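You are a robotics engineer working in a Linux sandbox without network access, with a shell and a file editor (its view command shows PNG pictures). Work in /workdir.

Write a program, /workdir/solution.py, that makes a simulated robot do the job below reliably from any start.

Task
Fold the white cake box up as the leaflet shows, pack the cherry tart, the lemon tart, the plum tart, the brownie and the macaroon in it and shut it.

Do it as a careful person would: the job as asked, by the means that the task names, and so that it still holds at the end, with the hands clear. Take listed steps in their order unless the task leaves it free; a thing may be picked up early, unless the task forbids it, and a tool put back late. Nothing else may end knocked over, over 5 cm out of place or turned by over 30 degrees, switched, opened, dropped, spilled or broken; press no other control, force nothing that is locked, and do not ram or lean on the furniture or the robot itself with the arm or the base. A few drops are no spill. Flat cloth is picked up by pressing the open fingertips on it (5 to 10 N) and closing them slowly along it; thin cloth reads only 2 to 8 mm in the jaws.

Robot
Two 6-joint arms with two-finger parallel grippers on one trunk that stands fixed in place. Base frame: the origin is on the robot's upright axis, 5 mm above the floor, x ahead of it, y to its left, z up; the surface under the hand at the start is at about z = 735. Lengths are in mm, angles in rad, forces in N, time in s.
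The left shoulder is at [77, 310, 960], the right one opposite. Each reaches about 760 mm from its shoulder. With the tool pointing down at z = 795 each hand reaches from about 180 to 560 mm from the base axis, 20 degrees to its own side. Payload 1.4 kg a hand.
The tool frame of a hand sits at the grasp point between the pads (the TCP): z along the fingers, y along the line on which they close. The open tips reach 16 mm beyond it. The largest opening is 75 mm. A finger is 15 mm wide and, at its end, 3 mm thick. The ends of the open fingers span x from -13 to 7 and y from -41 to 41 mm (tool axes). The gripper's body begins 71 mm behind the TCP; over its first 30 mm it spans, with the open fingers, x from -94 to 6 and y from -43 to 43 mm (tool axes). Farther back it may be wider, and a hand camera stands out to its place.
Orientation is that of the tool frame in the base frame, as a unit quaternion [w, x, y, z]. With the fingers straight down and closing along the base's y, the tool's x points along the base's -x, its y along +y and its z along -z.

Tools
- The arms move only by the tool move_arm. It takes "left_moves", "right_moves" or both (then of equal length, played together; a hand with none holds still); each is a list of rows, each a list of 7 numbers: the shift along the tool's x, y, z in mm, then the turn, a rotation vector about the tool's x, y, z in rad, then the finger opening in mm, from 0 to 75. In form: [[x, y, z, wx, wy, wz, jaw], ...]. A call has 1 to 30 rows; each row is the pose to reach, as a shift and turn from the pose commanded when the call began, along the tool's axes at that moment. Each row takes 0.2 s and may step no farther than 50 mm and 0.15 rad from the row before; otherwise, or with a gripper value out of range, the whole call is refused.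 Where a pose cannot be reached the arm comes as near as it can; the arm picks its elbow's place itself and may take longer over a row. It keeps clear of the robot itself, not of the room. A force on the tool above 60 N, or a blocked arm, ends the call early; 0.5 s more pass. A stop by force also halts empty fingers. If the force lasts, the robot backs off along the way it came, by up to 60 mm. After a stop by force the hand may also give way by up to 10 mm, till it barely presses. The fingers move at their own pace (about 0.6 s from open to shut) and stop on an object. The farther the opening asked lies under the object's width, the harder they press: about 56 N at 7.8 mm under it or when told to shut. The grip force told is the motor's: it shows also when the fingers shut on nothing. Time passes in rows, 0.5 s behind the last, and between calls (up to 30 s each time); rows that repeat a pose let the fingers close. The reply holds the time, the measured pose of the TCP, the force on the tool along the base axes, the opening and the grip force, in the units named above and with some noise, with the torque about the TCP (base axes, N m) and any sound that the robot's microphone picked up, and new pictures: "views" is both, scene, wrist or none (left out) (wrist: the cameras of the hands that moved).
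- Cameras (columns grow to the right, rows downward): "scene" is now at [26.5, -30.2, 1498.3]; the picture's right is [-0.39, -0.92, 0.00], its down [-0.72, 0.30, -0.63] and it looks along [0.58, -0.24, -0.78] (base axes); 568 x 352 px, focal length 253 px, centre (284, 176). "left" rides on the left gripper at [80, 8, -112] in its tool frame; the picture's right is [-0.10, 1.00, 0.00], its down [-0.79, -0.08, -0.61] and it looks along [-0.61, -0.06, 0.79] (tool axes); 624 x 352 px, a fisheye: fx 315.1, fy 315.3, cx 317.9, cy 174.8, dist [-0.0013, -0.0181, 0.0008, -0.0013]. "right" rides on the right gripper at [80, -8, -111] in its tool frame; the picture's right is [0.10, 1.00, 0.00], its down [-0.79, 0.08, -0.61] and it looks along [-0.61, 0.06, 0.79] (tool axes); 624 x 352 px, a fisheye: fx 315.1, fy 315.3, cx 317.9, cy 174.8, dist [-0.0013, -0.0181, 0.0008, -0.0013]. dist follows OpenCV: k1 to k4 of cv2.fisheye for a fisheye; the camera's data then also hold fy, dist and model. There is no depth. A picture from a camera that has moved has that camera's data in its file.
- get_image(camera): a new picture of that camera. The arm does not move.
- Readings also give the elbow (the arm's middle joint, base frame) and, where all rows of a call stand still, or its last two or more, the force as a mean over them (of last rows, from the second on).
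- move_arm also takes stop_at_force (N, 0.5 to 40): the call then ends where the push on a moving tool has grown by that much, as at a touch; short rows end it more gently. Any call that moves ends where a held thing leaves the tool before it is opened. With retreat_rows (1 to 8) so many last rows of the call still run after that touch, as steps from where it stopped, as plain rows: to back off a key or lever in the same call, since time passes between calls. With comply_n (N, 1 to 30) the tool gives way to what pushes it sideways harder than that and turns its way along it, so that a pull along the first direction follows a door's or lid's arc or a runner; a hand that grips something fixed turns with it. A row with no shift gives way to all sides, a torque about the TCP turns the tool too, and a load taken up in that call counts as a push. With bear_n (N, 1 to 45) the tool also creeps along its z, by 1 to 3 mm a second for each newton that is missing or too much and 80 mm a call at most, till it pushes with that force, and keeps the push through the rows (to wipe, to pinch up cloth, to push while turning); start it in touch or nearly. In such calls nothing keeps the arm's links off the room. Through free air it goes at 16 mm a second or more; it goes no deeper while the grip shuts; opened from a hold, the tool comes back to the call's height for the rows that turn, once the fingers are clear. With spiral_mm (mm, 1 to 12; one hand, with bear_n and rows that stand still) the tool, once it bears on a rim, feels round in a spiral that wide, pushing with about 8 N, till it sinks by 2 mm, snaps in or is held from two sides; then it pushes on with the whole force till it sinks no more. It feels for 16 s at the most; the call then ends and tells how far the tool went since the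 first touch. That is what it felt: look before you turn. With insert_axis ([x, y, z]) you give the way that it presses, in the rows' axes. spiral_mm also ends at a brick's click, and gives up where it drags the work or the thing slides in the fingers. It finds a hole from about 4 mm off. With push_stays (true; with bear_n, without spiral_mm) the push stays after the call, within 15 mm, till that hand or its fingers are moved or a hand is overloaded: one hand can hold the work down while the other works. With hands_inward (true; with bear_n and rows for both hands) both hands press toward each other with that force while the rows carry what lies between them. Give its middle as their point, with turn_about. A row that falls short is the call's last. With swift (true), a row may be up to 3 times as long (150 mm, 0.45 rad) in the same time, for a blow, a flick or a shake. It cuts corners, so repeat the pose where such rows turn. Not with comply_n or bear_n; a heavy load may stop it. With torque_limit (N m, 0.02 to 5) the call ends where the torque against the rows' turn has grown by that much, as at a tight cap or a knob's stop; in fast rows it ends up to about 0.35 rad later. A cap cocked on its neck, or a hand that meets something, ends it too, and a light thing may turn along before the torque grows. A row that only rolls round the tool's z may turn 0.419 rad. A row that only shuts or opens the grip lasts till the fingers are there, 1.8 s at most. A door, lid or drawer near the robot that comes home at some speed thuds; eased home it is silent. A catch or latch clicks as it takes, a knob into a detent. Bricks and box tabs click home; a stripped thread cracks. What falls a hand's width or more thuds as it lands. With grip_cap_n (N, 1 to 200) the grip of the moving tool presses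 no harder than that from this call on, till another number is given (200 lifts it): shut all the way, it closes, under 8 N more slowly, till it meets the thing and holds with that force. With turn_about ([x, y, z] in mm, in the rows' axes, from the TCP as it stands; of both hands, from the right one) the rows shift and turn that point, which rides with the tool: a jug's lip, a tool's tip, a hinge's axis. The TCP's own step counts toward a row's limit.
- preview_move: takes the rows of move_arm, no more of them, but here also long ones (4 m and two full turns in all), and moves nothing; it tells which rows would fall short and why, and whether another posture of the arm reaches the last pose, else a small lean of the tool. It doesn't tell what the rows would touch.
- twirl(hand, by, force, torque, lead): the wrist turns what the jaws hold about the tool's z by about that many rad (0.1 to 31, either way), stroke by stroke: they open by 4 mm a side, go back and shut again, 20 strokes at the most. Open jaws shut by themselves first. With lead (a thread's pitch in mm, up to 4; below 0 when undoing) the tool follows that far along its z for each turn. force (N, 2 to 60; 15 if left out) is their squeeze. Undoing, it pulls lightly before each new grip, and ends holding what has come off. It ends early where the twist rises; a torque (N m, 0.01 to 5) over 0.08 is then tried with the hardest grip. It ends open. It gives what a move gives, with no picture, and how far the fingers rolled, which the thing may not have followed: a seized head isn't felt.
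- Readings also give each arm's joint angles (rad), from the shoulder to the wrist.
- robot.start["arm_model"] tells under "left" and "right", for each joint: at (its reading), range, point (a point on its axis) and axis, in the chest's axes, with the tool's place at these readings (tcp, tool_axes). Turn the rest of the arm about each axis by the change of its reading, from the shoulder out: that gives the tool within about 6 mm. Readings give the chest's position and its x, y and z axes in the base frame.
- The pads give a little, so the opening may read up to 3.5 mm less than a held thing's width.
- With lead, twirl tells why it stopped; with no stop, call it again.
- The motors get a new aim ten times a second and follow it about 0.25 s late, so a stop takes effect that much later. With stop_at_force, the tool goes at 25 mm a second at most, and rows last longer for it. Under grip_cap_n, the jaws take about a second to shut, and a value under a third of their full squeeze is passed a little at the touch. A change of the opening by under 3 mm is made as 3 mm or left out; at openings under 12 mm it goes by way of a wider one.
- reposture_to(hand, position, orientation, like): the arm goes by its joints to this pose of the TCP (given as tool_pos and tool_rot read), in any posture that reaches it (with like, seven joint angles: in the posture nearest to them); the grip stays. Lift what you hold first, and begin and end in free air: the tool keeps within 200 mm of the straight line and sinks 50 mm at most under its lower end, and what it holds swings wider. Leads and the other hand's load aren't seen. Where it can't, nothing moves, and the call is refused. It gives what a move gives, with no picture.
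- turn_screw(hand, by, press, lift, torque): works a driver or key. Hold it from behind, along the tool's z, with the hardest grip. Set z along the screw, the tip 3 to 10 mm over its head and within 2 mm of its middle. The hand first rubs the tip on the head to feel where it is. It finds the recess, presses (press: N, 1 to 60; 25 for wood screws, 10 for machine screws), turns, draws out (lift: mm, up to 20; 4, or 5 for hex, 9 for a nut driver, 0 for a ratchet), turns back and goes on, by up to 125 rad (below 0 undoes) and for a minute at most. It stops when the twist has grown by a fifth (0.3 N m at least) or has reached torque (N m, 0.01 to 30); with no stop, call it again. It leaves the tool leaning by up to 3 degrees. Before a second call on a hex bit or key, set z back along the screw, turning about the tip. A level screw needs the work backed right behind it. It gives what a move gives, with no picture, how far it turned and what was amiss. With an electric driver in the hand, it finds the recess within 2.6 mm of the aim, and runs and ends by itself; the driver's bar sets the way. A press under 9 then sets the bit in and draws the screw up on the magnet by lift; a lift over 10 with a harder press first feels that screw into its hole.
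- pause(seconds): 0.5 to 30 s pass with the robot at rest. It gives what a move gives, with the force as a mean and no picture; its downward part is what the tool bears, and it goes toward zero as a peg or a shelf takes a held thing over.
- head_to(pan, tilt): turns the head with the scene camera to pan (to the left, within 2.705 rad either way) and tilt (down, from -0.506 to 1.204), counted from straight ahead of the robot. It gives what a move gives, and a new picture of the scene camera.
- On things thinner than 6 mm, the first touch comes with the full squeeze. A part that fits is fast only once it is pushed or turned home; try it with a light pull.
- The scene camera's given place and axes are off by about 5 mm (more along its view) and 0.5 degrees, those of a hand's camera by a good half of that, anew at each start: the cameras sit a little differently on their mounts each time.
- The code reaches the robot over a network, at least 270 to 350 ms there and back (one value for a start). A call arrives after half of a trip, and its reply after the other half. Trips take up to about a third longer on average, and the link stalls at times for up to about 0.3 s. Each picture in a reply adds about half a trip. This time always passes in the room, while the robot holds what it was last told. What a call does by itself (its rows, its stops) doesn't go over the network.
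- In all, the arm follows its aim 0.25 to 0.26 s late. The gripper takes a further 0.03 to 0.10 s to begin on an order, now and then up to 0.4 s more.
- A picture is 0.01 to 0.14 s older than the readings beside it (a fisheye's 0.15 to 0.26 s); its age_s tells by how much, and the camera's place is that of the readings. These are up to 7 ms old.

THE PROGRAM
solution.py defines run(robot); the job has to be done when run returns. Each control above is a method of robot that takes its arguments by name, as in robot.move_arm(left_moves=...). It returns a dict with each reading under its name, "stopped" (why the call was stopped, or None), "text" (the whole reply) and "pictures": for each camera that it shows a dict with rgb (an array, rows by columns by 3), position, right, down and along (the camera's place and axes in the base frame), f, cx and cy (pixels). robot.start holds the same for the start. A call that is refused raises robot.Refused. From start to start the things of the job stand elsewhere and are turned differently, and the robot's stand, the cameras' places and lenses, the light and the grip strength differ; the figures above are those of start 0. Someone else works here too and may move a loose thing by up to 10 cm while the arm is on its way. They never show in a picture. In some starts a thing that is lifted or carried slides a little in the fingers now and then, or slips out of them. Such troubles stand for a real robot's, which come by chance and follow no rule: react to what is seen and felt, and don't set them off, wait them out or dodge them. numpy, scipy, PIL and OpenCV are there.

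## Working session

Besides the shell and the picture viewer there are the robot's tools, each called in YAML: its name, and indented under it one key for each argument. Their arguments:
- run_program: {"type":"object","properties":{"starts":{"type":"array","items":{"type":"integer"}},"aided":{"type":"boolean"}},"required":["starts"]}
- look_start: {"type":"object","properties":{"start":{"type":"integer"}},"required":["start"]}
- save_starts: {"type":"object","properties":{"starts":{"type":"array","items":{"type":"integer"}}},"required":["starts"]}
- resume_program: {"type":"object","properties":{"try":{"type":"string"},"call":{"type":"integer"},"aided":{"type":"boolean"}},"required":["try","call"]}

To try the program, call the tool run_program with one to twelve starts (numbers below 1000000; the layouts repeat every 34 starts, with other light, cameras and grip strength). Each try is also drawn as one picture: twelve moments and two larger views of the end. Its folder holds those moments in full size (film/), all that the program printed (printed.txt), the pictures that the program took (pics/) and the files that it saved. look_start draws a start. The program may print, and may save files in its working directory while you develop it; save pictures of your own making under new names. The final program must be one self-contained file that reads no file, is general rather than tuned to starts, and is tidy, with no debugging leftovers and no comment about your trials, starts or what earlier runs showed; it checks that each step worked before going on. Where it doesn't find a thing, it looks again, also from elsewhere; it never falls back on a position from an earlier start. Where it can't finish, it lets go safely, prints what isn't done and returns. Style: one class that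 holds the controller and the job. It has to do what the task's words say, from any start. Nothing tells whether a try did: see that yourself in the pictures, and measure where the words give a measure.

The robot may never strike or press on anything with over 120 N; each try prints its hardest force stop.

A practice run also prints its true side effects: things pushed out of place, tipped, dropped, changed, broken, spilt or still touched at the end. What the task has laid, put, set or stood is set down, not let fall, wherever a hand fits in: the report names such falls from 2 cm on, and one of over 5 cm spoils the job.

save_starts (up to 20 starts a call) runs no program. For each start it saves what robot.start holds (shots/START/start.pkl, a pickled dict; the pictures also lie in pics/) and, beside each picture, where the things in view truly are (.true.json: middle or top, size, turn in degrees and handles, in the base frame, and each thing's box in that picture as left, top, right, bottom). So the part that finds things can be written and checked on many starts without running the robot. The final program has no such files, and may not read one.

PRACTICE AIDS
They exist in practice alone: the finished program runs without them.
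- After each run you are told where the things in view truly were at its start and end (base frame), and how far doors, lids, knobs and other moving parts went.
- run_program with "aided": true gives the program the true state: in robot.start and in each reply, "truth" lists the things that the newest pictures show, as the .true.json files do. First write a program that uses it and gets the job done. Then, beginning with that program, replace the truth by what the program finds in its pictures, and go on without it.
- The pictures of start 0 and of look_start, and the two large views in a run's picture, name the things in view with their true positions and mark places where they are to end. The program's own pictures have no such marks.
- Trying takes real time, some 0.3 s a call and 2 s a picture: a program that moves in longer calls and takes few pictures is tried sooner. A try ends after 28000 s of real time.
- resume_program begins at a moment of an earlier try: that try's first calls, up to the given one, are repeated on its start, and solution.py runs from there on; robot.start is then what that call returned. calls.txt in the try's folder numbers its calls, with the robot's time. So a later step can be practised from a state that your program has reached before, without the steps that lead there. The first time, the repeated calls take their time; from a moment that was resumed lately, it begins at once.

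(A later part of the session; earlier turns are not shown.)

```bash
cd /workdir/dev; cat p1_arm.py
```

```text
class CakeBoxPacker:
    def __init__(self, robot):
        self.robot = robot
        self.reading = dict(robot.start)
        self.chest = np.array([0, 0, robot.start['chest position'][2]])
        self.mount = {hand: np.zeros(3) for hand in HANDS}
        self.x = np.zeros(35 + len(NAMES))
        offsets = [.015, .025, .025, .035, .035, .05]
        self.P = np.diag(np.r_[[300, 300, 12, .001, .001, 2], offsets, SLACK_SD, offsets, SLACK_SD,
                               [5, 5, 7, .009, .009, .009], [.01] * (len(NAMES) - 1)] ** 2)
        self.x[[*PLACE, 2]] = *WORKPLACE, 740.
        self.aim, self.goal = {}, {}
        for hand in HANDS:
            self.aim[hand], self.goal[hand] = self.joints(hand), Way(self.tool(hand), 75.)
        self.rims = self.rim_points()
        self.skin = self.skin_points()
        self.hulls = [ConvexHull(part).equations for part in [FINGER] + BODY]
        self.scenery = {}
        self.table = self.free = np.full(GRID.shape[:2], 100, np.float32)
        self.calibrated, self.adrift = set(), set()
        self.board = np.zeros(GRID.shape[:2], bool)
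        self.white, self.loose, self.packed = {}, {}, {}
        self.clicks = self.failures = 0
        self.slippery = self.stubborn = False

    # ------------------------------------------------------------------ kinematics

    def forward(self, hand, q):
        """The tool's pose at these joint angles, the Jacobian, and a point on each joint's axis."""
        R, t = np.eye(3), self.chest
        points, axes = np.empty((6, 3)), np.empty((6, 3))
        for i in range(6):
            points[i], axes[i] = R @ AXIS_POINTS[i] + t, R @ AXES[i]
            R = R @ rotation(AXES[i] * q[i])
            t = points[i] - R @ AXIS_POINTS[i]
        mirror = MIRROR[hand]
        tool = mirror @ pose(R, t) @ TOOL @ mirror
        points, axes = apply(mirror, points), apply(mirror, axes) * mirror[1, 1]
        return tool, np.vstack([np.cross(axes, tool[:3, 3] - points).T, axes.T]), points

    def solve(self, hand, target, leeway=0.):
        """The joint readings that truly put the tool at the target; None if there are none."""
        M = MIRROR[hand] @ nudged(target, -self.x[SLACK[hand]]) @ MIRROR[hand] @ inverse(TOOL)
        wrist = apply(M, AXIS_POINTS[5]) - self.chest - AXIS_POINTS[0]
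        swing = np.arctan2(wrist[1], wrist[0])
        R = rotation(-swing * UP) @ M[:3, :3]
        pitch, bend, roll = np.arctan2(R[0, 1], R[2, 1]), np.arccos(np.clip(R[1, 1], -1, 1)), np.arctan2(R[1, 0], -R[1, 2])
        pitch = (pitch + np.pi / 2) % (2 * np.pi) - np.pi / 2
        out, up = np.hypot(*wrist[:2]) - 20 - 74 * np.sin(pitch), wrist[2] - 74 * np.cos(pitch)
        upper, fore, kink = 264., np.hypot(60, 245), np.arctan2(60, 245)
        cosine = (out ** 2 + up ** 2 - upper ** 2 - fore ** 2) / (2 * upper * fore)
        if abs(cosine) > 1:
            return None
        elbow = np.arccos(cosine)
        shoulder = np.arctan2(out, up) - np.arctan2(fore * np.sin(elbow), upper + fore * cosine)
        q = np.array([swing, shoulder, elbow + kink, pitch - shoulder - elbow - kink, bend, roll]) - self.x[OFFSETS[hand]]
        return q if np.all((q > SPAN[0] - leeway) & (q < SPAN[1] + leeway)) else None

    def joints(self, hand):
        return np.delete(self.reading[hand + '_joint angles'], 2)

    def read_tool(self, hand):
        return pose(self.forward(hand, self.joints(hand))[0][:3, :3], self.reading[hand + '_tool_pos'])

    def tool(self, hand, x=None):
        """Where the tool truly is, as far as the filter knows."""
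        x = self.x if x is None else x
        q = self.joints(hand)
        bent = gap(self.forward(hand, q)[0], self.forward(hand, q + x[OFFSETS[hand]])[0])
        return nudged(nudged(self.read_tool(hand), bent), x[SLACK[hand]])

    # ------------------------------------------------------------------ motion

    def call(self, name, **arguments):
        before = {hand: self.read_tool(hand) for hand in HANDS}
        reply = getattr(self.robot, name)(**arguments)
        self.reading.update(reply)
        self.clicks += sum(line.count('click') for line in reply['text'].splitlines() if line.startswith('heard'))
        for hand in HANDS:
            moved = gap(before[hand], self.read_tool(hand))
            keep = np.exp(-np.linalg.norm(moved[:3]) / 200 - np.linalg.norm(moved[3:]))
            part = SLACK[hand]
            self.x[part] *= keep
            self.P[part] *= keep
            self.P[:, part] *= keep
            self.P[part, part] += np.diag((1 - keep ** 2) * SLACK_SD ** 2)
        return reply

    def rows(self, hand, ways, speed):
        """Waypoints cut into steps of one row each."""
        rows, here = [], self.goal[hand]
        for way in ways:
            way = way._replace(jaw=here.jaw if way.jaw is None else way.jaw)
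            twist, stride = gap(here.pose, way.pose), .2 * (way.speed or speed)
            count = int(np.ceil(max(np.linalg.norm(twist[:3]) / min(stride, 40), np.abs(way.push - here.push)[:3].max() / 8,
                                    np.linalg.norm(twist[3:]) / min(.12, stride / 120), 1)))
            rows += [Way(nudged(here.pose, twist * share), way.jaw, here.push + (way.push - here.push) * share)
                     for share in np.arange(1, count + 1) / count]
            here = way
        return rows

    def give(self, hand, q, push):
        """How far the soft joints give under a push."""
        return push @ self.forward(hand, q)[1] / STIFFNESS if push.any() else np.zeros(6)

    def sprung(self, hand, q, push):
        """The command under which the joints rest at q and exert the push, or as much of it as they may."""
        give = self.give(hand, q, push)
        return q + give * MOST_GIVE / max(MOST_GIVE, *np.abs(give))

    def aims(self, hand, rows):
        """The joint angles to command for the rows, each joint led by its friction."""
        aims, at, lead = [], self.joints(hand), 0.
        for row in rows:
            q = self.solve(hand, row.pose, leeway=.1)
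            if q is None:
                raise Trouble(f'the {hand} arm cannot reach a pose')
            want = np.clip((q - at) / .003, -1, 1)
            lead = np.where(np.abs(want) > .1, want, .6 * lead)
            at = np.clip(at, q + (lead - 1) * JOINT_LAG, q + (lead + 1) * JOINT_LAG)
            aims.append(self.sprung(hand, q, row.push) + lead * JOINT_LAG)
        return np.clip(aims, SPAN[0] + .004, SPAN[1] - .004)

    def note_halt(self, hands):
        """After a stop the robot commands the hands to where they are."""
        for hand in hands:
            self.aim[hand], self.goal[hand] = self.joints(hand), Way(self.tool(hand), self.goal[hand].jaw)
            self.adrift.add(hand)

    def move(self, speed=200., hold=0, views=None, grip=None, slips=4, **ways):
        """Takes one or both hands through their waypoints, and holds the last for some rows.

        The robot stops when the card slides out of a grip; the move is then taken up again, so many times at most.
        """
        rows = {hand: self.rows(hand, way, speed) for hand, way in ways.items()}
        count = max(map(len, rows.values())) + hold
        rows = {hand: own + own[-1:] * (count - len(own)) for hand, own in rows.items()}
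        aims = {hand: np.vstack([self.aim[hand], self.aims(hand, own)]) for hand, own in rows.items()}
        poses = {hand: [self.forward(hand, q)[0] for q in own] for hand, own in aims.items()}
        places = [0.]
        for k in range(count):
            size = np.max([np.linalg.norm(gap(own[k], own[k + 1]).reshape(2, 3), axis=1) / [48, .144] for own in poses.values()])
            places += list(np.linspace(k, k + 1, int(size) + 2)[1:])
        for first in range(1, len(places), 30):
            part = places[first:first + 30]
            arguments = {'views': views} if views and part[-1] == count else {}
            if grip:
                arguments['grip_cap_n'] = grip
            sent = {hand: np.transpose([np.interp(part, range(count + 1), own) for own in aims[hand].T]) for hand in rows}
            for hand in rows:
                back = inverse(self.forward(hand, self.aim[hand])[0])
                moves = [back @ self.forward(hand, q)[0] for q in sent[hand]]
                arguments[hand + '_moves'] = [[*map(float, M[:3, 3]), *map(float, rotvec(M[:3, :3])),
                                               float(rows[hand][int(np.ceil(place)) - 1].jaw)] for M, place in zip(moves, part)]
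            reply = self.call('move_arm', **arguments)
            for hand in rows:
                self.aim[hand], self.goal[hand] = sent[hand][-1], rows[hand][int(np.ceil(part[-1])) - 1]
            if reply['stopped'] or 'out of reach' in reply['text']:
                rest = {hand: [way] for hand, way in self.goal.items() if way.push.any()}
                self.note_halt(HANDS if reply['stopped'] else rows)
                slip = re.search(r'row (\d+).*left the tool', reply['stopped'] or '')
                if not (slip and slips):
                    raise Trouble(f"a move ended early ({reply['stopped'] or 'out of reach'})")
                done = min(int(part[int(slip[1]) - 1]), count - 1)
                return self.move(speed, 0, views, grip, slips - 1, **rest | {hand: own[done:] for hand, own in rows.items()})
        return reply

    # ------------------------------------------------------------------ keeping clear

    @staticmethod
    def skin_points():
        """Points all over the flat blank, for each panel."""
        skin = {}
        for name, (_, _, _, outline) in PANELS.items():
            low, high = np.min(outline, 0) + .5, np.max(outline, 0) - .5
            grid = np.stack(np.meshgrid(*(np.linspace(a, b, int((b - a) / 11) + 2) for a, b in zip(low, high))), -1)
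            grid = grid.reshape(-1, 2)[inside(outline, grid.reshape(-1, 2))]
            skin[name] = np.c_[grid, np.full(len(grid), CARD / 2)]
        return skin

    def box_points(self, x=None):
        box = self.box(x)
        return np.vstack([apply(box @ M, self.skin[name]) for name, M in self.panel_poses(x).items()])

    def arm_points(self, hand, way=None):
        """Points all over a hand and points along its arm's links: as they are now, or at a waypoint."""
        q = self.joints(hand) if way is None else self.solve(hand, way.pose, leeway=.1)
        tool, _, joints = self.forward(hand, q + self.x[OFFSETS[hand]])
        finger = FILLED[0] + [0, (way or self.goal[hand]).jaw / 2, 0]
        return (apply(tool, np.vstack([finger, finger * [1, -1, 1], *FILLED[1:]])),
                np.linspace(joints[1:4], joints[2:5], 6).reshape(-1, 3))

    def off_trunk(self, hand, way):
        """How far from the trunk the hand is commanded at a waypoint."""
        q = self.solve(hand, way.pose, leeway=.1)
        if q is None:
            return -1000.
        x, y, z = (apply(self.forward(hand, self.sprung(hand, q, way.push))[0], np.vstack(self.hand_parts(way.jaw))) - self.chest).T
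        return np.max([x - 178, np.minimum(z + 50, x - 110), np.abs(y) - 470], 0).min()

    def clearance(self, hand, way, points, other=None):
        """How far a hand and its arm stay from the points, the trunk and the other arm (at a waypoint, if given)."""
        to_trunk = self.off_trunk(hand, way)
        if to_trunk < -100:
            return to_trunk
        other_parts, other_links = self.arm_points(OTHER[hand], other)
        local = apply(inverse(way.pose), np.vstack([points, other_parts]))
        local = local[np.abs(local - [0, 0, -87]).max(1) < 170]
        finger = np.c_[local[:, 0], np.abs(local[:, 1]) - way.jaw / 2, local[:, 2]]
        room = [(own @ hull[:, :3].T + hull[:, 3]).max(1).min(initial=60)
                for own, hull in zip([finger] + [local] * len(BODY), self.hulls)]
        parts, links = self.arm_points(hand, way)
        high = points[points[:, 2] > links[:, 2].min() - 110]
        room += [cdist(links, high).min(initial=110) - 50, cdist(links, other_links).min() - 100,
                 cdist(links, other_parts).min() - 55, cdist(parts, other_links).min() - 55]
        return min(to_trunk, *room)

    def ease(self, hand, way):
        """How far a waypoint lies inside the arm's reach, roughly in mm."""
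        q = self.solve(hand, way.pose)
        if q is None:
            return -1000.
        both = np.array([q, self.sprung(hand, q, way.push)])
        to_stretch = 516 * (1 - np.cos((both[:, 2].min() - .24) / 2))
        to_stops = np.minimum(both - SPAN[0], SPAN[1] - both) - [.03, .03, .03, .03, .08, .03]
        return min(1.5 * (to_stretch - 2), 300 * to_stops.min(), 23 + 130 * (MOST_GIVE - np.abs(self.give(hand, q, way.push)).max()))

    def room(self, hand, ways, points, other=None):
        """The least ease and clearance along waypoints, and table under the fingertips where they press down.

        The other hand is taken to be parked, or at the waypoint given.
        """
        least = 1000.
        for way in ways:
            least = min(least, self.ease(hand, way))
            if way.push[2] < -10:
                tips = apply(way.pose, TIP + np.outer([-.5, .5], [0, way.jaw, 0]))
                least = min(least, sample(self.table, cells(tips)[None]).min())
            if least < 0:
                return least
        for way in ways:
            least = min(least, self.clearance(hand, way, points, other or PARKED[OTHER[hand]]))
            if least < 0:
                break
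        return least

    def roomiest(self, options, room):
        """The first option with ample room (a later one after failures), else the one with the most: its room and itself."""
        best, ample = (-1000., None), 0
        for option in options:
            own = room(option)
            if own > min(best[0], AMPLE):
                best = (own, option)
            ample += own > AMPLE
            if ample > self.failures:
                break
        return best

    def obstacles(self, box=True):
        points = np.vstack([np.zeros((0, 3)), *self.scenery.values(), *([self.box_points(), self.contents()] if box else [])])
        return points[points[:, 2] > self.x[2] + 6]

    def lifted(self, hand, M, height):
        """The pose raised, and drawn in towards the shoulder as far as its reach needs."""
        inward = unit((SHOULDER[hand] - M[:3, 3]) * [1, 1, 0])
        for shift in (0, 1, -1, 2, -2, 3, 4, 6):
            raised = pose(p=height * (UP + shift * inward / 8)) @ M
            if not height or self.ease(hand, Way(raised)) > 0:
                return raised
        return None

    def route(self, hand, target, jaw):
        """Waypoints up, across and down to the target that keep as clear of everything as can be."""
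        here, points, routes = self.goal[hand], self.obstacles(), []
        tightest = min(self.clearance(hand, Way(here.pose, here.jaw), points[:0]), 0) - 5
        for level in self.x[2] + np.array([45, 90, 140, 200, 260, 320]):
            ends = [self.lifted(hand, M, max(0., level - M[2, 3])) for M in (here.pose, target)]
            a, b = (None if M is None else self.solve(hand, M, leeway=.1) for M in ends)
            if a is None or b is None:
                continue
            if min(self.clearance(hand, Way(*row[:2]), points[:0]) for row in self.rows(hand, [Way(ends[0])], 200)) < tightest:
                break
            across = [Way(nudged(self.forward(hand, q + self.x[OFFSETS[hand]])[0], self.x[SLACK[hand]]), jaw)
                      for q in np.linspace(a, b, int(np.abs(b - a).max() / .08) + 2)]
            lowest = min(apply(way.pose, np.vstack(self.hand_parts(jaw)))[:, 2].min() for way in across) - self.x[2]
            room = min(lowest, *(self.clearance(hand, way, points) for way in across))
            routes.append((room, [Way(ends[0], here.jaw), *across[1:], Way(target, jaw, speed=120)]))
            if room > 18:
                break
        room, ways = max(routes, key=lambda route: route[0], default=(-1, None))
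        if room < 0:
            raise Trouble(f'there is no clear way for the {hand} hand')
        return ways

    def travel(self, hand, target, jaw, **options):
        """Takes a hand to a pose in free air. After a stop, which shifts the arm's command, that is set anew there."""
        ways = self.route(hand, target, jaw)
        if hand in self.adrift:
            self.move(**{hand: ways})
            tool, ways = self.forward(hand, self.aim[hand])[0], ways[-1:]
            self.call('reposture_to', hand=hand, position=tool[:3, 3].tolist(), like=np.insert(self.aim[hand], 2, 0).tolist(),
                      orientation=np.roll(Rotation.from_matrix(tool[:3, :3]).as_quat(), 1).tolist())
            self.adrift.remove(hand)
        return self.move(**{hand: ways}, **options)

    def park(self, *hands):
        for hand in hands:
            if hand in self.adrift or np.abs(gap(self.goal[hand].pose, PARKED[hand].pose)).max() > .01:
                self.travel(hand, PARKED[hand].pose, 75., grip=200)

    @staticmethod
    def downward(hand, point, roll=0., lean=0.):
        """Axes of a hand over a point: its camera turned by roll from the shoulder's side, its fingers leaning away."""
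        out = unit((point - SHOULDER[hand]) * [1, 1, 0])
        across = np.cross(UP, out)
        return about(across, -lean) @ about(UP, roll) @ np.array([-out, across, -UP]).T

    def vantage(self, hand, point, distance, rolls=(0, 40, -40, 80, -80)):
        """A clear pose from which the hand's camera sees the point, just above the fingertips."""
        points = self.obstacles()
        for lean in (0, 15, -15, 30, 45, 58):
            for roll in rolls:
                R = self.downward(hand, point, roll, lean)
                M = pose(R, point - R @ ([80, 0, -112] + distance * unit([-.52, 0, 1])))
                if self.room(hand, [Way(M, 75.)], points) > 12:
                    return M
        raise Trouble(f'the {hand} camera cannot be brought to look at a place')
```

```bash
cd /workdir/dev; rm -f /tmp/*.png; ./mk.sh; python3 ov.py 2 1.3 178_154:SLR:183,199; cat p0_head.py | grep -n -E "^(FINGER|BODY|FILLED|TILT|PRESS|TIP|STIFF|MOST|AMPLE|PARKED|HEEL)" -A2 | cut -c1-200
```

```text
263:STIFFNESS = np.array([68, 68, 68, 8.5, 8.5, 8.5]) * 1000
264:MOST_GIVE = .35
265-JOINT_LAG = np.array([.005, .011, .010, .008, .008, .008])
266-
--
268:FINGER = np.array([[6.5, 0, 16], [6.5, 2.5, 16], [-5.5, 0, 16], [-5.5, 2.5, 16], [7, 0, -66], [7, 25, -66],
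269-                   [7, 25, -50], [7, 8, -12], [-56, 0, -36], [-56, 20, -40], [-94, 0, -55], [-94, 25, -55]], float)
270:BODY = [corners((-94, -45, -100), (7, 45, -62)), corners((-78, -34, -190), (-10, 34, -100)),
271-        corners((-10, -22, -126), (95, 22, -98))]
272:FILLED = [filled(part) for part in [FINGER] + BODY]
273:TIP = np.array([.5, 0, 16])
274-
275-# A waypoint: true pose, jaw opening, the push to exert there (force and moment) and speed in mm a second.
--
290:PRESS, HEEL, TILT, SET, FLEX, FLAT, STEEP = 24., -5.5, 32., .62, 14., 8., 96.
291-
292-# One try after another to prise a flat flap up: the pinch, a gentle pinch, the most press and an inward shove (N).
--
308:AMPLE, ENOUGH = 20., 4.
309-
310-# Where the hands wait, and the place of the box (x, y, yaw) at which both arms reach best round it.
311:PARKED = {hand: Way(pose(np.diag([-1., 1, -1]), [250, y, 1000]), 75.) for hand, y in zip(HANDS, (480, -480))}
312-WORKPLACE = np.array([415, -75, np.radians(185)])
313-
```

View /tmp/a.png

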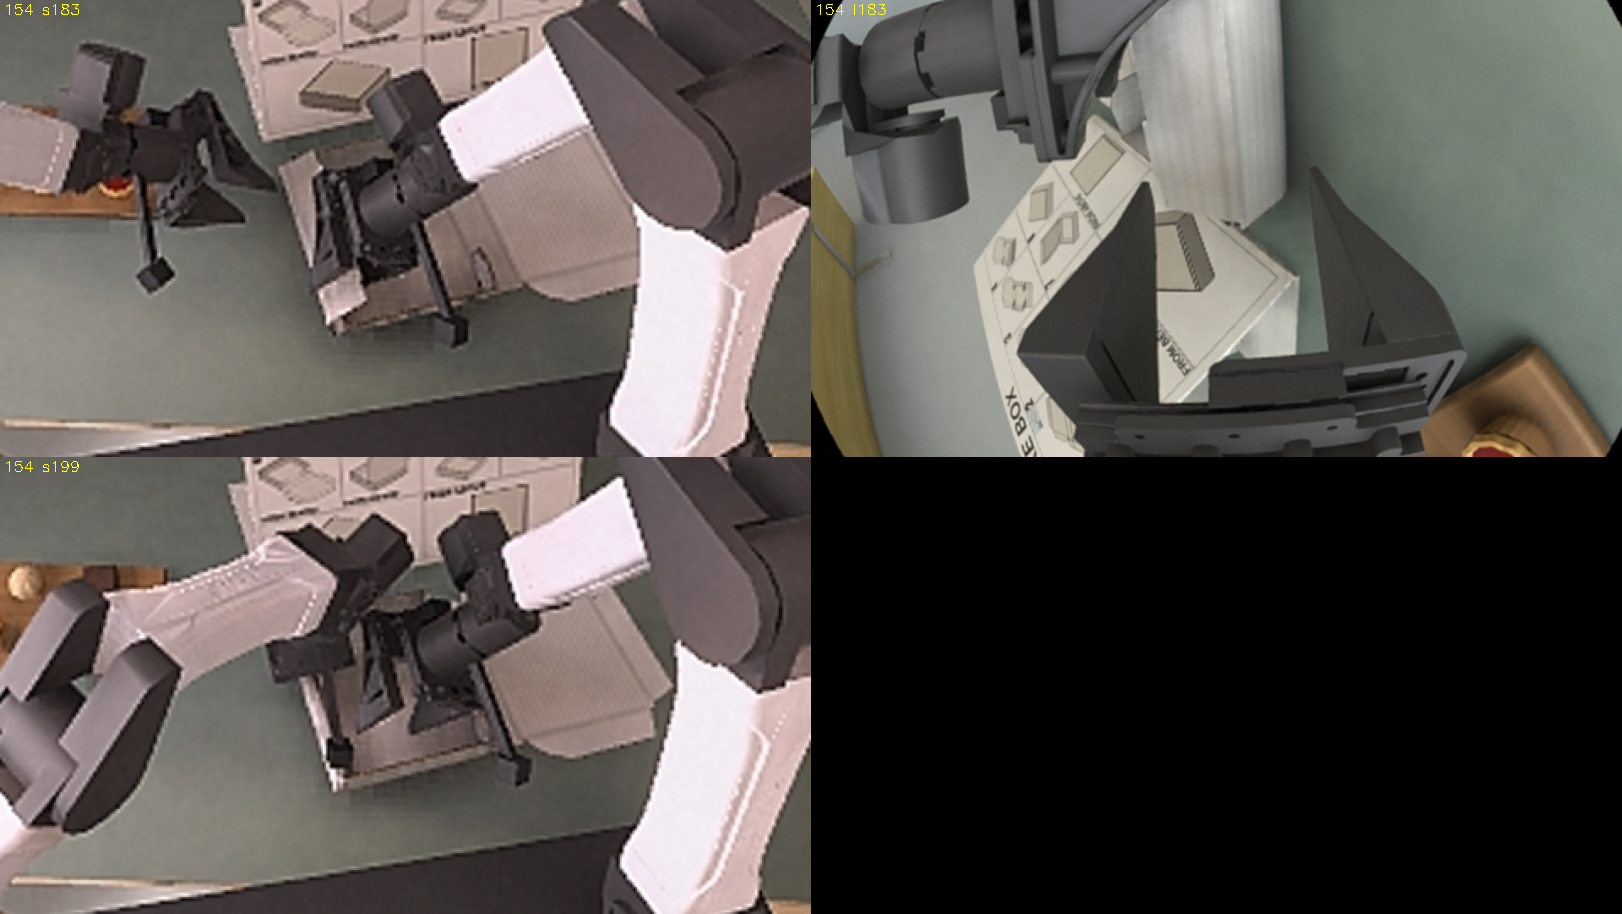

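```bash
cd /workdir/dev; cat > /tmp/t.py <<'E'
from ov import *
L=load('178_start154'); t0=0
for name,r,e in L:
    if e and 189<=e['n']<=198:
        a=e['args']; k=[k for k in a if k.endswith('moves')]
        print(e['n'],e['tag'],{h:len(a[h]) for h in k},'dt',round(r['t']-t0,1),r['left_tool_pos'],r['left_ft_force'],r['right_tool_pos'],r['right_ft_force'],[l for l in r['text'].split('\n') if 'reach' in l or 'short' in l])
    if r: t0=r['t']
E
python3 - < /tmp/t.py; cd ../runs; grep -h "ROLL THE" 1[67]*_start*/notes.txt | sed 's/.*TABS//; s/room.*//' | sort | uniq -c; grep -H "out of reach" 1[5-7]*_start*/notes.txt | cut -c1-260 | sed 's/hand out of reach, approached as far as the arm can//' | grep -v FAIL | head -40
```

```text
189 attempt/double_wall/squeeze_home {'left_moves': 2} dt 1.3 [401.0, -125.5, 781.1] [4.3, -6.0, -1.6] [317.6, -187.5, 779.0] [-0.9, 0.6, 12.5] []
190 attempt/double_wall/squeeze_home {'left_moves': 7} dt 2.3 [400.4, -118.8, 780.2] [-0.3, 0.3, 0.2] [317.6, -187.5, 779.0] [-0.1, 0.4, 13.7] []
191 attempt/double_wall/squeeze_home {'left_moves': 9} dt 2.2 [395.8, -118.9, 775.5] [-4.9, 6.5, 16.7] [317.5, -187.4, 779.1] [-0.7, -0.1, 11.9] ['left hand out of reach, approached as far as the arm can: row 6 (row 6: the arm would meet the other arm; short by 3.0 mm and 0.017 rad)']
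192 attempt/double_wall/squeeze_home {'left_moves': 9} dt 2.2 [391.2, -115.1, 765.2] [-2.8, 2.5, 26.0] [317.6, -187.4, 779.0] [-1.3, 0.6, 10.3] ['left hand out of reach, approached as far as the arm can: row 7 (row 7: the arm would meet the other arm; short by 8.0 mm and 0.017 rad)']
193 attempt/double_wall/squeeze_home {'left_moves': 9} dt 2.7 [392.6, -113.7, 763.9] [-1.8, -0.4, 29.1] [317.6, -187.4, 779.0] [-0.3, 0.2, 11.6] []
194 attempt/double_wall/squeeze_home {'left_moves': 6} dt 2.1 [393.7, -116.6, 761.0] [2.1, -5.3, 24.3] [317.6, -187.4, 779.0] [-1.2, 0.0, 11.5] []
195 attempt/double_wall/squeeze_home {'left_moves': 6} dt 1.2 [393.8, -116.5, 760.9] [-1.0, -0.8, 23.8] [317.6, -187.4, 779.0] [-0.7, 1.4, 11.5] ['left hand out of reach, approached as far as the arm can: row 1 (row 1: the arm would meet the other arm; short by 24.0 mm and 0.052 rad)']
196 failed/let_go/lift_off {'left_moves': 4} dt 1.7 [392.2, -110.2, 758.3] [0.9, -2.9, 23.8] [317.6, -187.4, 779.0] [-0.1, 0.3, 11.5] []
197 let_go/lift_off/park {'left_moves': 27} dt 1.2 [392.2, -110.2, 758.3] [0.8, -2.7, 24.6] [317.6, -187.3, 779.0] [-1.0, 0.8, 11.6] ['left hand out of reach, approached as far as the arm can: row 1 (row 1: the arm would meet the other arm; short by 41.0 mm and 0.017 rad)']
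198 failed/let_go/lift_off {'right_moves': 5} dt 1.3 [392.3, -110.1, 758.2] [0.8, -2.5, 23.7] [317.9, -187.3, 778.8] [-3.6, -0.3, 15.5] ['right hand out of reach, approached as far as the arm can: row 2 (row 2: the arm would meet the other arm; short by 13.0 mm and 0.052 rad)']
     31  (r+1/-50/12 l+1/45/0) 
      6  (r+1/-50/22 l+1/45/0) 
      4  (r+1/-50/22 l+1/45/12) 
     13  (r+1/-50/8 l+1/45/0) 
     39  (r+1/50/12 l+1/-45/24) 
      1  (r+1/50/12 l-1/-45/0) 
      1  (r+1/50/22 l+1/-45/24) 
152_start100/notes.txt:  8 !! right : row 17 (row 17: the arm would meet the other arm; short by 22.0 mm and 0.017 rad) hover
152_start100/notes.txt:  8 EXC Trouble('a move ended early (out of reach)') ['hold_down:1238', 'hover:1076', 'travel:614', 'move:483']
159_start112/notes.txt:122 !! left : row 6 (row 6: the arm would meet the other arm; short by 8.0 mm and 0.035 rad) squeeze_home
159_start112/notes.txt:124 !! left : row 5 (row 5: joint 4 at its end (1 is at the shoulder); short by 18.0 mm and 0.017 rad) park
163_start50/notes.txt: 55 !! left : row 2 (row 2: joint 4 at its end (1 is at the shoulder); short by 9.0 mm and 0.035 rad) park
164_start105/notes.txt: 39 !! right : row 26 (row 26: the arm would meet the robot's body; short by 4.0 mm and 0.0 rad) bend
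166_start122/notes.txt:247 !! left : row 2 (row 2: the arm would meet the other arm; short by 6.0 mm and 0.017 rad) go
166_start122/notes.txt:247 EXC Trouble('a move ended early (out of reach)') ['go:2408', 'move:492']
167_start105/notes.txt:169 !! right : row 1 (row 1: the arm would meet the other arm; short by 7.0 mm and 0.017 rad) tip_box
167_start105/notes.txt:231 !! left : row 1 (row 1: the arm would meet the other arm; short by 17.0 mm and 0.0 rad) park
167_start105/notes.txt:232 !! left : row 1 (row 1: the arm would meet the other arm; short by 36.0 mm and 0.0 rad) park
167_start108/notes.txt:134 !! right : row 24 (row 24: the arm would meet the other arm; short by 4.0 mm and 0.017 rad) tip_box
167_start122/notes.txt:142 !! right : row 25 (row 25: the arm would meet the other arm; short by 4.0 mm and 0.017 rad) tip_box
167_start124/notes.txt:106 !! right : row 26 (row 26: the arm would meet the other arm; short by 9.0 mm and 0.07 rad) tip_box
167_start124/notes.txt:108 !! left : row 1 (row 1: the arm would meet the other arm; short by 19.0 mm and 0.0 rad) park
167_start126/notes.txt:103 !! right : row 27 (row 27: the arm would meet the other arm; short by 6.0 mm and 0.035 rad) tip_box
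167_start127/notes.txt:117 !! right : row 26 (row 26: the arm would meet the other arm; short by 8.0 mm and 0.052 rad) tip_box
167_start129/notes.txt: 90 !! right : row 27 (row 27: the arm would meet the other arm; short by 6.0 mm and 0.052 rad) tip_box
167_start129/notes.txt: 91 !! right : row 1 (row 1: the arm would meet the other arm; short by 27.0 mm and 0.017 rad) park
167_start130/notes.txt:110 !! right : row 25 (row 25: the arm would meet the other arm; short by 3.0 mm and 0.017 rad) tip_box
168_start122/notes.txt:126 !! right : row 13 (row 13: the arm would meet the other arm; short by 8.0 mm and 0.052 rad) tip_box
168_start122/notes.txt:138 !! right : row 13 (row 13: the arm would meet the other arm; short by 8.0 mm and 0.052 rad) tip_box
175_start150/notes.txt:152 !! left : row 28 (row 28: joint 4 at its end (1 is at the shoulder); short by 27.0 mm and 0.035 rad) park
175_start152/notes.txt:288 !! right : row 3 (row 3: the arm would meet the other arm; short by 4.0 mm and 0.035 rad) raise_back
175_start154/notes.txt:166 !! left : row 8 (row 8: the arm would meet the other arm; short by 12.0 mm and 0.07 rad) squeeze_home
175_start154/notes.txt:168 !! left : row 5 (row 5: joint 4 at its end (1 is at the shoulder); short by 13.0 mm and 0.017 rad) park
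178_start154/notes.txt:191 !! left : row 6 (row 6: the arm would meet the other arm; short by 3.0 mm and 0.017 rad) squeeze_home
178_start154/notes.txt:192 !! left : row 7 (row 7: the arm would meet the other arm; short by 8.0 mm and 0.017 rad) squeeze_home
178_start154/notes.txt:195 !! left : row 1 (row 1: the arm would meet the other arm; short by 24.0 mm and 0.052 rad) squeeze_home
178_start154/notes.txt:197 !! left : row 1 (row 1: the arm would meet the other arm; short by 41.0 mm and 0.017 rad) park
178_start154/notes.txt:198 !! right : row 2 (row 2: the arm would meet the other arm; short by 13.0 mm and 0.052 rad) lift_offTraceback (most recent call last):
  File "<stdin>", line 7, in <module>
KeyError: 't'
```

```bash
cd /workdir/dev; cat > /tmp/t.py <<'E'
from ov import *
import re
from scipy.spatial.distance import cdist
for run in runs('159_start112')+runs('17[3-8]_start*'):
    m=re.search(r'TABS \(r(.\d)/(-?\d+)/(\d+) l(.\d)/(-?\d+)/(\d+)\) room (\d+)',open(f'../runs/{run}/notes.txt').read())
    if not m: continue
    g=list(map(int,m.groups())); holder=S.Stance('right',*g[:3]); roller=S.Stance('left',*g[3:6])
    L=load(run); ns=[e['n'] for _,r,e in L if e and e.get('tag','').endswith('hold_middle')]
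    if not ns: continue
    s,r,e=at(L,ns[0]); F=s.crease('front'); up=s.upright(roller)[1]
    rock=s.fingertip(F,up,(-3.4,15),10,18,(0,-20)); out=f'{run} {g}'
    for inset,tilt,jaw in ((95,32,75),(95,32,20),(110,32,20)):
        w=s.astride(F,holder,inset,tilt,jaw,press=14)
        def cmd(h,w):
            q=s.solve(h,w.pose,leeway=.1)
            return None if q is None else S.Way(s.forward(h,s.sprung(h,q,w.push)+s.x[S.OFFSETS[h]])[0],w.jaw)
        try: d=cdist(s.arm_points('right',cmd('right',w))[0],s.arm_points('left',cmd('left',rock))[0]).min()
        except Exception: d=-1
        out+=f' | ease {s.ease("right",w):.0f} clear {s.clearance("right",w,s.obstacles(False),rock) if s.solve("left",rock.pose,.1) is not None else -1:.0f} d {d:.0f}'
    print(out)
E
python3 - < /tmp/t.py
```

```text
159_start112 [1, -50, 12, 1, 45, 0, 11] | ease 55 clear -1 d 39 | ease 50 clear -1 d 79 | ease 51 clear -1 d 92
175_start147 [1, 50, 12, 1, -45, 24, 11] | ease 54 clear 22 d 64 | ease 49 clear 36 d 89 | ease 49 clear 30 d 103
175_start148 [1, -50, 12, 1, 45, 0, 11] | ease 56 clear -8 d 14 | ease 51 clear 24 d 58 | ease 51 clear 37 d 70
175_start149 [1, -50, 12, 1, 45, 0, 11] | ease 55 clear -7 d 23 | ease 50 clear 26 d 67 | ease 50 clear 35 d 80
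175_start150 [1, 50, 12, 1, -45, 24, 7] | ease 54 clear 16 d 42 | ease 53 clear 29 d 70 | ease 52 clear 39 d 81
175_start151 [1, -50, 8, 1, 45, 0, 5] | ease 56 clear -1 d 39 | ease 51 clear -1 d 79 | ease 51 clear -1 d 92
175_start152 [1, -50, 22, 1, 45, 0, 16] | ease 50 clear 3 d 26 | ease 50 clear 30 d 71 | ease 50 clear 42 d 83
175_start153 [1, -50, 12, 1, 45, 0, 11] | ease 56 clear -7 d 19 | ease 51 clear 26 d 64 | ease 51 clear 35 d 76
175_start154 [1, -50, 8, 1, 45, 0, 5] | ease 54 clear -6 d 12 | ease 49 clear 22 d 57 | ease 49 clear 35 d 71
175_start155 [1, 50, 12, 1, -45, 24, 13] | ease 54 clear 22 d 62 | ease 49 clear 40 d 87 | ease 49 clear 47 d 101
175_start156 [1, -50, 12, 1, 45, 0, 11] | ease 56 clear -1 d 55 | ease 51 clear -1 d 93 | ease 51 clear -1 d 104
175_start157 [1, -50, 22, 1, 45, 12, 9] | ease 54 clear -1 d 51 | ease 49 clear -1 d 87 | ease 49 clear -1 d 100
175_start158 [1, -50, 22, 1, 45, 0, 11] | ease 54 clear 1 d 29 | ease 52 clear 28 d 71 | ease 51 clear 41 d 83
178_start133 [1, -50, 12, 1, 45, 0, 6] | ease 56 clear 6 d 37 | ease 52 clear 27 d 73 | ease 52 clear 38 d 86
178_start134 [1, -50, 12, 1, 45, 0, 10] | ease 55 clear -1 d 40 | ease 51 clear -1 d 78 | ease 51 clear -1 d 91
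178_start136 [1, 50, 12, 1, -45, 24, 12] | ease 55 clear 22 d 73 | ease 50 clear 40 d 96 | ease 50 clear 47 d 109
178_start139 [1, 50, 12, 1, -45, 24, 9] | ease 55 clear 22 d 71 | ease 50 clear 40 d 95 | ease 50 clear 47 d 108
178_start143 [1, -50, 12, 1, 45, 0, 11] | ease 54 clear -1 d 45 | ease 49 clear -1 d 85 | ease 49 clear -1 d 98
178_start152 [1, -50, 22, 1, 45, 0, 16] | ease 53 clear -3 d 25 | ease 52 clear 26 d 68 | ease 52 clear 39 d 80
178_start154 [1, -50, 8, 1, 45, 0, 5] | ease 54 clear -1 d 36 | ease 50 clear -1 d 76 | ease 50 clear -1 d 90
178_start160 [1, -50, 12, 1, 45, 0, 11] | ease 55 clear -1 d 51 | ease 50 clear -1 d 90 | ease 50 clear -1 d 102
178_start161 [1, 50, 12, 1, -45, 24, 13] | ease 56 clear 23 d 64 | ease 51 clear 31 d 90 | ease 51 clear 30 d 101
```

```bash
cd /workdir/dev; cat > /tmp/e.py <<'E'
from ed import sub
sub('p4_fold.py',"""        back, middle = (partial(self.astride, self.crease('front'), holder, inset, TILT, 75) for inset in (48, 95))
        ways = [*[back(press=PRESS)] * 3, back(press=6), back(4), back(20), middle(20), middle(-1)._replace(speed=40), middle(press=14)]
""","""        back, clear, middle = (partial(self.astride, self.crease('front'), holder, inset, TILT, jaw)
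                               for inset, jaw in ((48, 75), (90, 75), (95, 20)))
        ways = [*[back(press=PRESS)] * 3, back(press=6), back(4), back(20), clear(24), middle(22),
                middle(-1)._replace(speed=40), middle(press=14)]
""")
sub('p1_arm.py',"""            reply = self.call('move_arm', **arguments)
            for hand in rows:
                self.aim[hand], self.goal[hand] = sent[hand][-1], rows[hand][int(np.ceil(part[-1])) - 1]
            if reply['stopped'] or 'out of reach' in reply['text']:
                rest = {hand: [way] for hand, way in self.goal.items() if way.push.any()}
                self.note_halt(HANDS if reply['stopped'] else rows)
                slip = re.search(r'row (\\d+).*left the tool', reply['stopped'] or '')
                if not (slip and slips):
                    raise Trouble(f"a move ended early ({reply['stopped'] or 'out of reach'})")
                done = min(int(part[int(slip[1]) - 1]), count - 1)
                return self.move(speed, 0, views, grip, slips - 1, **rest | {hand: own[done:] for hand, own in rows.items()})
""","""            reply = self.call('move_arm', **arguments)
            for hand in rows:
                self.note_rows(hand, sent[hand], [rows[hand][int(np.ceil(place)) - 1] for place in part], reply['text'])
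            if reply['stopped']:
                rest = {hand: [way] for hand, way in self.goal.items() if way.push.any()}
                self.note_halt()
                slip = re.search(r'row (\\d+).*left the tool', reply['stopped'])
                if not (slip and slips):
                    raise Trouble(f"a move ended early ({reply['stopped']})")
                done = min(int(part[int(slip[1]) - 1]), count - 1)
                return self.move(speed, 0, views, grip, slips - 1, **rest | {hand: own[done:] for hand, own in rows.items()})
            if 'out of reach' in reply['text']:
                raise Trouble('a move fell short')
""")
sub('p1_arm.py','''    def note_halt(self, hands):
        """After a stop the robot commands the hands to where they are."""
        for hand in hands:
''','''    def note_rows(self, hand, aims, goals, text):
        """Keeps track of a hand's command. A row that falls short is a call's last, and is gone only in part."""
        aims, goals = [self.aim[hand], *aims], [self.goal[hand], *goals]
        short = re.search(r'row (\\d+): [^;]*; short by ([\\d.]+) mm', text)
        row = int(short[1]) if short else -1
        self.aim[hand], self.goal[hand] = aims[row], goals[row]
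        if short and f'{hand} hand out of reach' in text:
            step = np.linalg.norm(gap(*(self.forward(hand, q)[0] for q in aims[row - 1:row + 1]))[:3])
            self.aim[hand] = aims[row] + (aims[row - 1] - aims[row]) * min(1, float(short[2]) / max(step, 1))
            self.goal[hand] = goals[row - 1]
            self.adrift.add(hand)

    def note_halt(self):
        """After a stop the robot commands the hands to where they are."""
        for hand in HANDS:
''')
E
python3 - < /tmp/e.py; grep -n "note_halt" p*.py; ./nt.sh 178_134 120 140; ./nt.sh 178_139 131 148; grep -H "force on the tool passed" ../runs/1[4-7]*_start*/notes.txt | grep -v FAIL | cut -c9-150 | sed 's/the force on the tool passed its limit//'; grep -h -o "out of reach[^\"]*" ../runs/*/notes.txt | sed -E 's/[0-9.]+/N/g' | cut -c1-130| sort | uniq -c | sort -rn | head -30
```

```text
p1_arm.py:137:    def note_halt(self):
p1_arm.py:173:                self.note_halt()
p6_pack.py:212:            self.note_halt(HANDS)
120 see 0.82 front=39 
120 ROLL THE INNER WALL OVER AND LOCK ITS TABS (r+1/-50/12 l+1/45/0) room 10 cpu 1
123 bend front plan 84 jaw 55 w 55 g 0.0
124 see 0.79 top=71 
125 [[-39, 37], [7, -4]] -42 F [0. 10. 23.] w 58.3 g 0.1 [87, 94, 4, 94, 97, 90, 90] [406.0, -166.0, 745.0] 0 tab -40.4/39.2
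126 [[-39, 37], [7, -4]] -42 F [0. 10. 24.] w 58.7 g 0.0 [91, 90, 5, 96, 96, 89, 89] [409.0, -173.0, 745.0] 0 tab -37.6/38.3
127 !! stopped in row 17 (left hand): the force on the tool passed its limit at 60 roll_down
128 [[-25, -4], [2, -12]] -18 F [-2. 8. 34.] w 25.3 g 16.7 [90, 98, 56, 92, 91, 91, 91] [406.0, -171.0, 745.0] 0 tab -61.5/4.0
129 [[-29, 6], [-3, -2]] -19 F [-2. 4. 11.] w 24.9 g 15.1 [90, 98, 56, 90, 90, 91, 91] [406.0, -171.0, 745.0] 0 tab -61.9/4.1
130 [[-36, 9], [-2, 8]] -3 F [-2. 2. -2.] w 32.1 g 2.0 [88, 97, 50, 90, 90, 91, 91] [406.0, -171.0, 745.0] 0 tab -57.2/7.8
131 [[-36, 10], [-1, 8]] -3 F [1. -3. -3.] w 32.1 g 2.1 [88, 97, 50, 90, 90, 91, 91] [406.0, -171.0, 745.0] 0 tab -57.2/7.9
132 [[-34, 11], [1, 9]] -2 F [3. -6. -5.] w 32.6 g 3.8 [88, 97, 50, 90, 90, 91, 91] [405.0, -170.0, 746.0] 0 tab -57.1/7.9
133 [[-32, 12], [3, 11]] -2 F [-1. -1. -5.] w 32.6 g 3.3 [88, 97, 50, 90, 90, 91, 91] [404.0, -169.0, 746.0] 1 tab -57.3/7.8
134 [[-31, 13], [4, 12]] -1 F [2. -5. -5.] w 32.6 g 3.5 [88, 97, 50, 90, 90, 91, 90] [404.0, -168.0, 747.0] 1 tab -57.4/7.8
135 [[-30, 14], [5, 13]] -1 F [4. -8. -7.] w 32.6 g 3.6 [88, 97, 50, 90, 90, 91, 90] [403.0, -168.0, 747.0] 1 tab -57.5/7.7
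136 [[-11, 10], [0, 10]] -2 F [2. -5. 0.] w 8.8 g 58.2 [90, 71, 109, 90, 90, 88, 88] [404.0, -169.0, 745.0] 0 tab -80.2/3.3
137 !! heard: click, click squeeze_home
137 [[-10, 8], [3, 9]] 2 F [-4. 9. 5.] w 9.9 g 5.9 [90, 80, 100, 90, 90, 89, 89] [404.0, -169.0, 745.0] 0 tab -80.2/2.2
138 [[-9, 9], [4, 10]] 2 F [-2. 3. 1.] w 11.2 g 2.2 [90, 84, 96, 90, 90, 89, 89] [404.0, -168.0, 745.0] 0 tab -79.6/1.8
139 see 0.85 front=90 inner=102 moved [0. -3.1 2.4] 
139 [[-31, 48], [46, 53]] 3 F [-1. 4. -3.] w 75.0 g 0.0 [89, 84, 95, 90, 90, 89, 89] [404.0, -168.0, 745.0] 0 tab -78.9/1.8
132 bend front plan 84 jaw 52 w 53 g 0.1
133 see 0.79 top=68 ERR fearR 93/87 ERR fearL 93/88
134 [[-39, 36], [8, -6]] -41 F [2. 8. 21.] w 60.5 g 0.2 [89, 90, 4, 95, 96, 89, 89] [462.0, -249.0, 733.0] 0 tab -38.8/40.9
135 [[-39, 36], [8, -6]] -41 F [2. 9. 22.] w 60.5 g 0.1 [90, 90, 4, 90, 90, 89, 89] [460.0, -253.0, 733.0] 0 tab -37.9/40.3
136 !! stopped in row 16 (left hand): the force on the tool passed its limit at 60 roll_down
137 [[-22, -8], [3, -16]] -18 F [-0. 8. 34.] w 24.6 g 14.8 [90, 98, 57, 90, 90, 90, 90] [459.0, -248.0, 733.0] 0 tab -62.3/4.1
138 [[-25, 6], [1, -2]] -18 F [1. 2. 14.] w 24.2 g 12.8 [89, 98, 58, 90, 90, 90, 90] [458.0, -249.0, 733.0] 0 tab -62.6/4.1
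139 [[-32, 9], [3, 8]] -2 F [1. 1. 1.] w 32.0 g 1.0 [88, 97, 51, 89, 89, 90, 90] [457.0, -249.0, 733.0] 0 tab -57.7/7.6
140 [[-31, 10], [4, 9]] -2 F [4. -5. -2.] w 32.2 g 2.0 [88, 97, 51, 89, 89, 90, 90] [456.0, -248.0, 733.0] 0 tab -57.5/7.8
141 [[-31, 10], [3, 9]] -2 F [2. -2. -3.] w 32.2 g 1.9 [88, 97, 51, 89, 89, 90, 90] [456.0, -248.0, 733.0] 0 tab -57.5/7.8
142 [[-31, 10], [4, 9]] -2 F [3. -2. -5.] w 32.2 g 2.1 [88, 97, 51, 89, 89, 90, 90] [456.0, -248.0, 733.0] 0 tab -57.5/7.8
143 [[-30, 11], [4, 10]] -2 F [4. -2. 0.] w 32.2 g 2.9 [88, 97, 51, 89, 89, 90, 90] [455.0, -247.0, 733.0] 0 tab -57.5/7.8
144 [[-29, 11], [6, 10]] -1 F [6. -7. -0.] w 32.3 g 2.7 [88, 97, 51, 89, 89, 90, 90] [452.0, -246.0, 733.0] 0 tab -57.5/7.8
145 [[-7, 8], [4, 8]] -1 F [-2. 2. 2.] w 8.6 g 54.5 [90, 71, 109, 90, 90, 88, 88] [452.0, -247.0, 733.0] 0 tab -80.3/3.2
146 [[-8, 6], [4, 7]] 2 F [-6. 6. 5.] w 9.8 g 5.0 [90, 80, 101, 90, 90, 88, 88] [452.0, -247.0, 733.0] 0 tab -80.2/2.2
147 !! heard: click, click squeeze_home
147 [[-9, 7], [6, 7]] 2 F [-4. 5. 1.] w 12.8 g 0.0 [89, 82, 97, 90, 90, 88, 88] [451.0, -247.0, 733.0] 0 tab -79.0/2.1
148 see 0.76 front=89 inner=104 moved [-9.9 -4.6 -1.5] 
148 [[-34, 53], [44, 56]] 3 F [-3. 3. -0.] w 75.0 g 0.0 [89, 82, 97, 90, 90, 88, 88] [453.0, -251.0, 733.0] 0 tab -79.0/2.1
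145_start26/notes.txt:129 !! stopped in row 9 (left hand):  at 60  roll_down
148_start104/notes.txt:122 !! stopped in row 15 (left hand):  at 60 level_inner_wall
148_start108/notes.txt: 85 !! stopped in row 11 (right hand):  at 6 prise
162_start121/notes.txt:111 !! stopped in row 24 (left hand):  at 60 draw
165_start122/notes.txt:211 !! stopped in row 11 (left hand):  at 60 roll_down
167_start108/notes.txt:135 !! stopped in row 7 (left hand):  at 316 park
167_start124/notes.txt:107 !! stopped in row 4 (left hand):  at 60  park
167_start125/notes.txt:155 !! stopped in row 15 (left hand):  at 60 level_inner_wall
168_start133/notes.txt:140 !! stopped in row 13 (left hand):  at 75 roll_down
168_start134/notes.txt:127 !! stopped in row 15 (left hand):  at 60 level_inner_wall
168_start135/notes.txt: 12 !! stopped in row 18 (right hand):  at 6 draw
168_start136/notes.txt:137 !! stopped in row 15 (left hand):  at 60 level_inner_wall
169_start134/notes.txt:122 !! stopped in row 17 (left hand):  at 60 roll_down
169_start139/notes.txt:137 !! stopped in row 17 (left hand):  at 60 roll_down
169_start143/notes.txt:140 !! stopped in row 17 (left hand):  at 60 roll_down
169_start145/notes.txt: 68 !! stopped in row 6 (right hand):  at 60 bend
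175_start150/notes.txt:142 !! stopped in row 13 (left hand):  at 60 roll_down
178_start134/notes.txt:127 !! stopped in row 17 (left hand):  at 60 roll_down
178_start139/notes.txt:136 !! stopped in row 16 (left hand):  at 60 roll_down
     13 out of reach, approached as far as the arm can: row N (row N: joint N at its end (N is at the shoulder); short by N mm and N rad) 
     10 out of reach, approached as far as the arm can: row N (row N: the arm would meet the other arm; short by N mm and N rad) tip_box
      9 out of reach, approached as far as the arm can: row N (row N: the arm would meet the other arm; short by N mm and N rad) squeeze_h
      8 out of reach, approached as far as the arm can: row N (row N: the arm would meet the other arm; short by N mm and N rad) park
      8 out of reach) ['fold_flap:N', 'coax:N', 'tip_box:N', 'move:N']
      7 out of reach) ['double_wall:N', 'squeeze_home:N', 'move:N']
      3 out of reach, approached as far as the arm can: row N (row N: the arm would meet the other arm; short by N mm and N rad) raise_bac
      3 out of reach) ['raise_back:N', 'move:N']
      2 out of reach, approached as far as the arm can: row N (row N: the arm would meet the other arm; short by N mm and N rad) hover
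      2 out of reach) ['double_wall:N', 'roll_down:N', 'park:N', 'travel:N', 'move:N']
      1 out of reach, approached as far as the arm can: row N (row N: the arm would meet the robot's body; short by N mm and N rad) bend
      1 out of reach, approached as far as the arm can: row N (row N: the arm would meet the other arm; short by N mm and N rad) lift_off
      1 out of reach, approached as far as the arm can: row N (row N: the arm would meet the other arm; short by N mm and N rad) go
      1 out of reach, approached as far as the arm can: row N (row N: the arm can't take that pose from this posture; short by N mm and N 
      1 out of reach)') ['hover:N', 'travel:N', 'move:N']
      1 out of reach)') ['hold_down:N', 'hover:N', 'travel:N', 'move:N']
      1 out of reach)') ['go:N', 'move:N']
      1 out of reach) ['make_room:N', 'make_room:N', 'drag:N', 'drag:N', 'hover:N', 'travel:N', 'move:N']
      1 out of reach) ['double_wall:N', 'park:N', 'travel:N', 'move:N']
      1 out of reach) ['<lambda>:N', 'fold_flap:N', 'stroke_flap:N', 'bend:N', 'bend:N', 'move:N']
```

```bash
cd /workdir/dev; sed -i 's/self.note_halt(HANDS)/self.note_halt()/' p6_pack.py; cat mk.sh part.sh e_half.py; ls e_*.py; cat > e_r1.py <<'E'
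def exp(s):
    roller=Stance('left',1,45,0)
    _, level, roll = s.roll_ways(roller)
    for w in roll+roll[-1:]:
        s.move(left=[w],speed=45,grip=40,views='scene'); s.say(f'jaw {w.jaw:.0f}',s.reading['left_moment']); rep(s,'left','front',*WATCH)
E
./mk.sh dev/e_r1.py runs/178_start134 126
```

```text
#!/bin/bash
# mk.sh [expfile] [run folder, call number to resume after]
cd /workdir; cat dev/p[0-9]*_*.py dev/dbg.py > dev/lib.py; cat dev/lib.py ${1:-dev/exp.py} > solution.py
if [ -n "$2" ]; then python3 - "$2" "$3" >> solution.py <<'P'
import sys,pickle,base64,zlib
L=pickle.load(open(sys.argv[1]+'/log.pkl','rb')); e=[e for _,_,e in L if e and e['n']==int(sys.argv[2])+1][0]
print('STATE=%r'%base64.b64encode(zlib.compress(pickle.dumps(e['pre']))))
P
fi
python3 -c "import solution"
#!/bin/bash
# part.sh RUN_START CALL 'from step' 'to step'
cd /workdir; (cat dev/e_part.py; echo "FROM,TO='$3','$4'") > /tmp/e_part.py; dev/mk.sh /tmp/e_part.py runs/${1%_*}_start${1#*_} $2
def exp(s):
    all_=s.steps; s.steps=lambda: all_()
    s.survey()
    try: s.draw_board()
    except Trouble as t: s.failed('draw',t)
    steps=s.steps()
    while 'wing' not in steps[0].what and s.attempt(steps): steps.pop(0)
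e_dent.py
e_dr.py
e_ear.py
e_ear2.py
e_flat.py
e_grip.py
e_grip2.py
e_grip3.py
e_grip4.py
e_grip5.py
e_half.py
e_l0.py
e_l1.py
e_mu.py
e_part.py
e_pr.py
e_roll.py
e_shut.py
e_sq.py
e_stub.py
e_var.py
e_x.py
```

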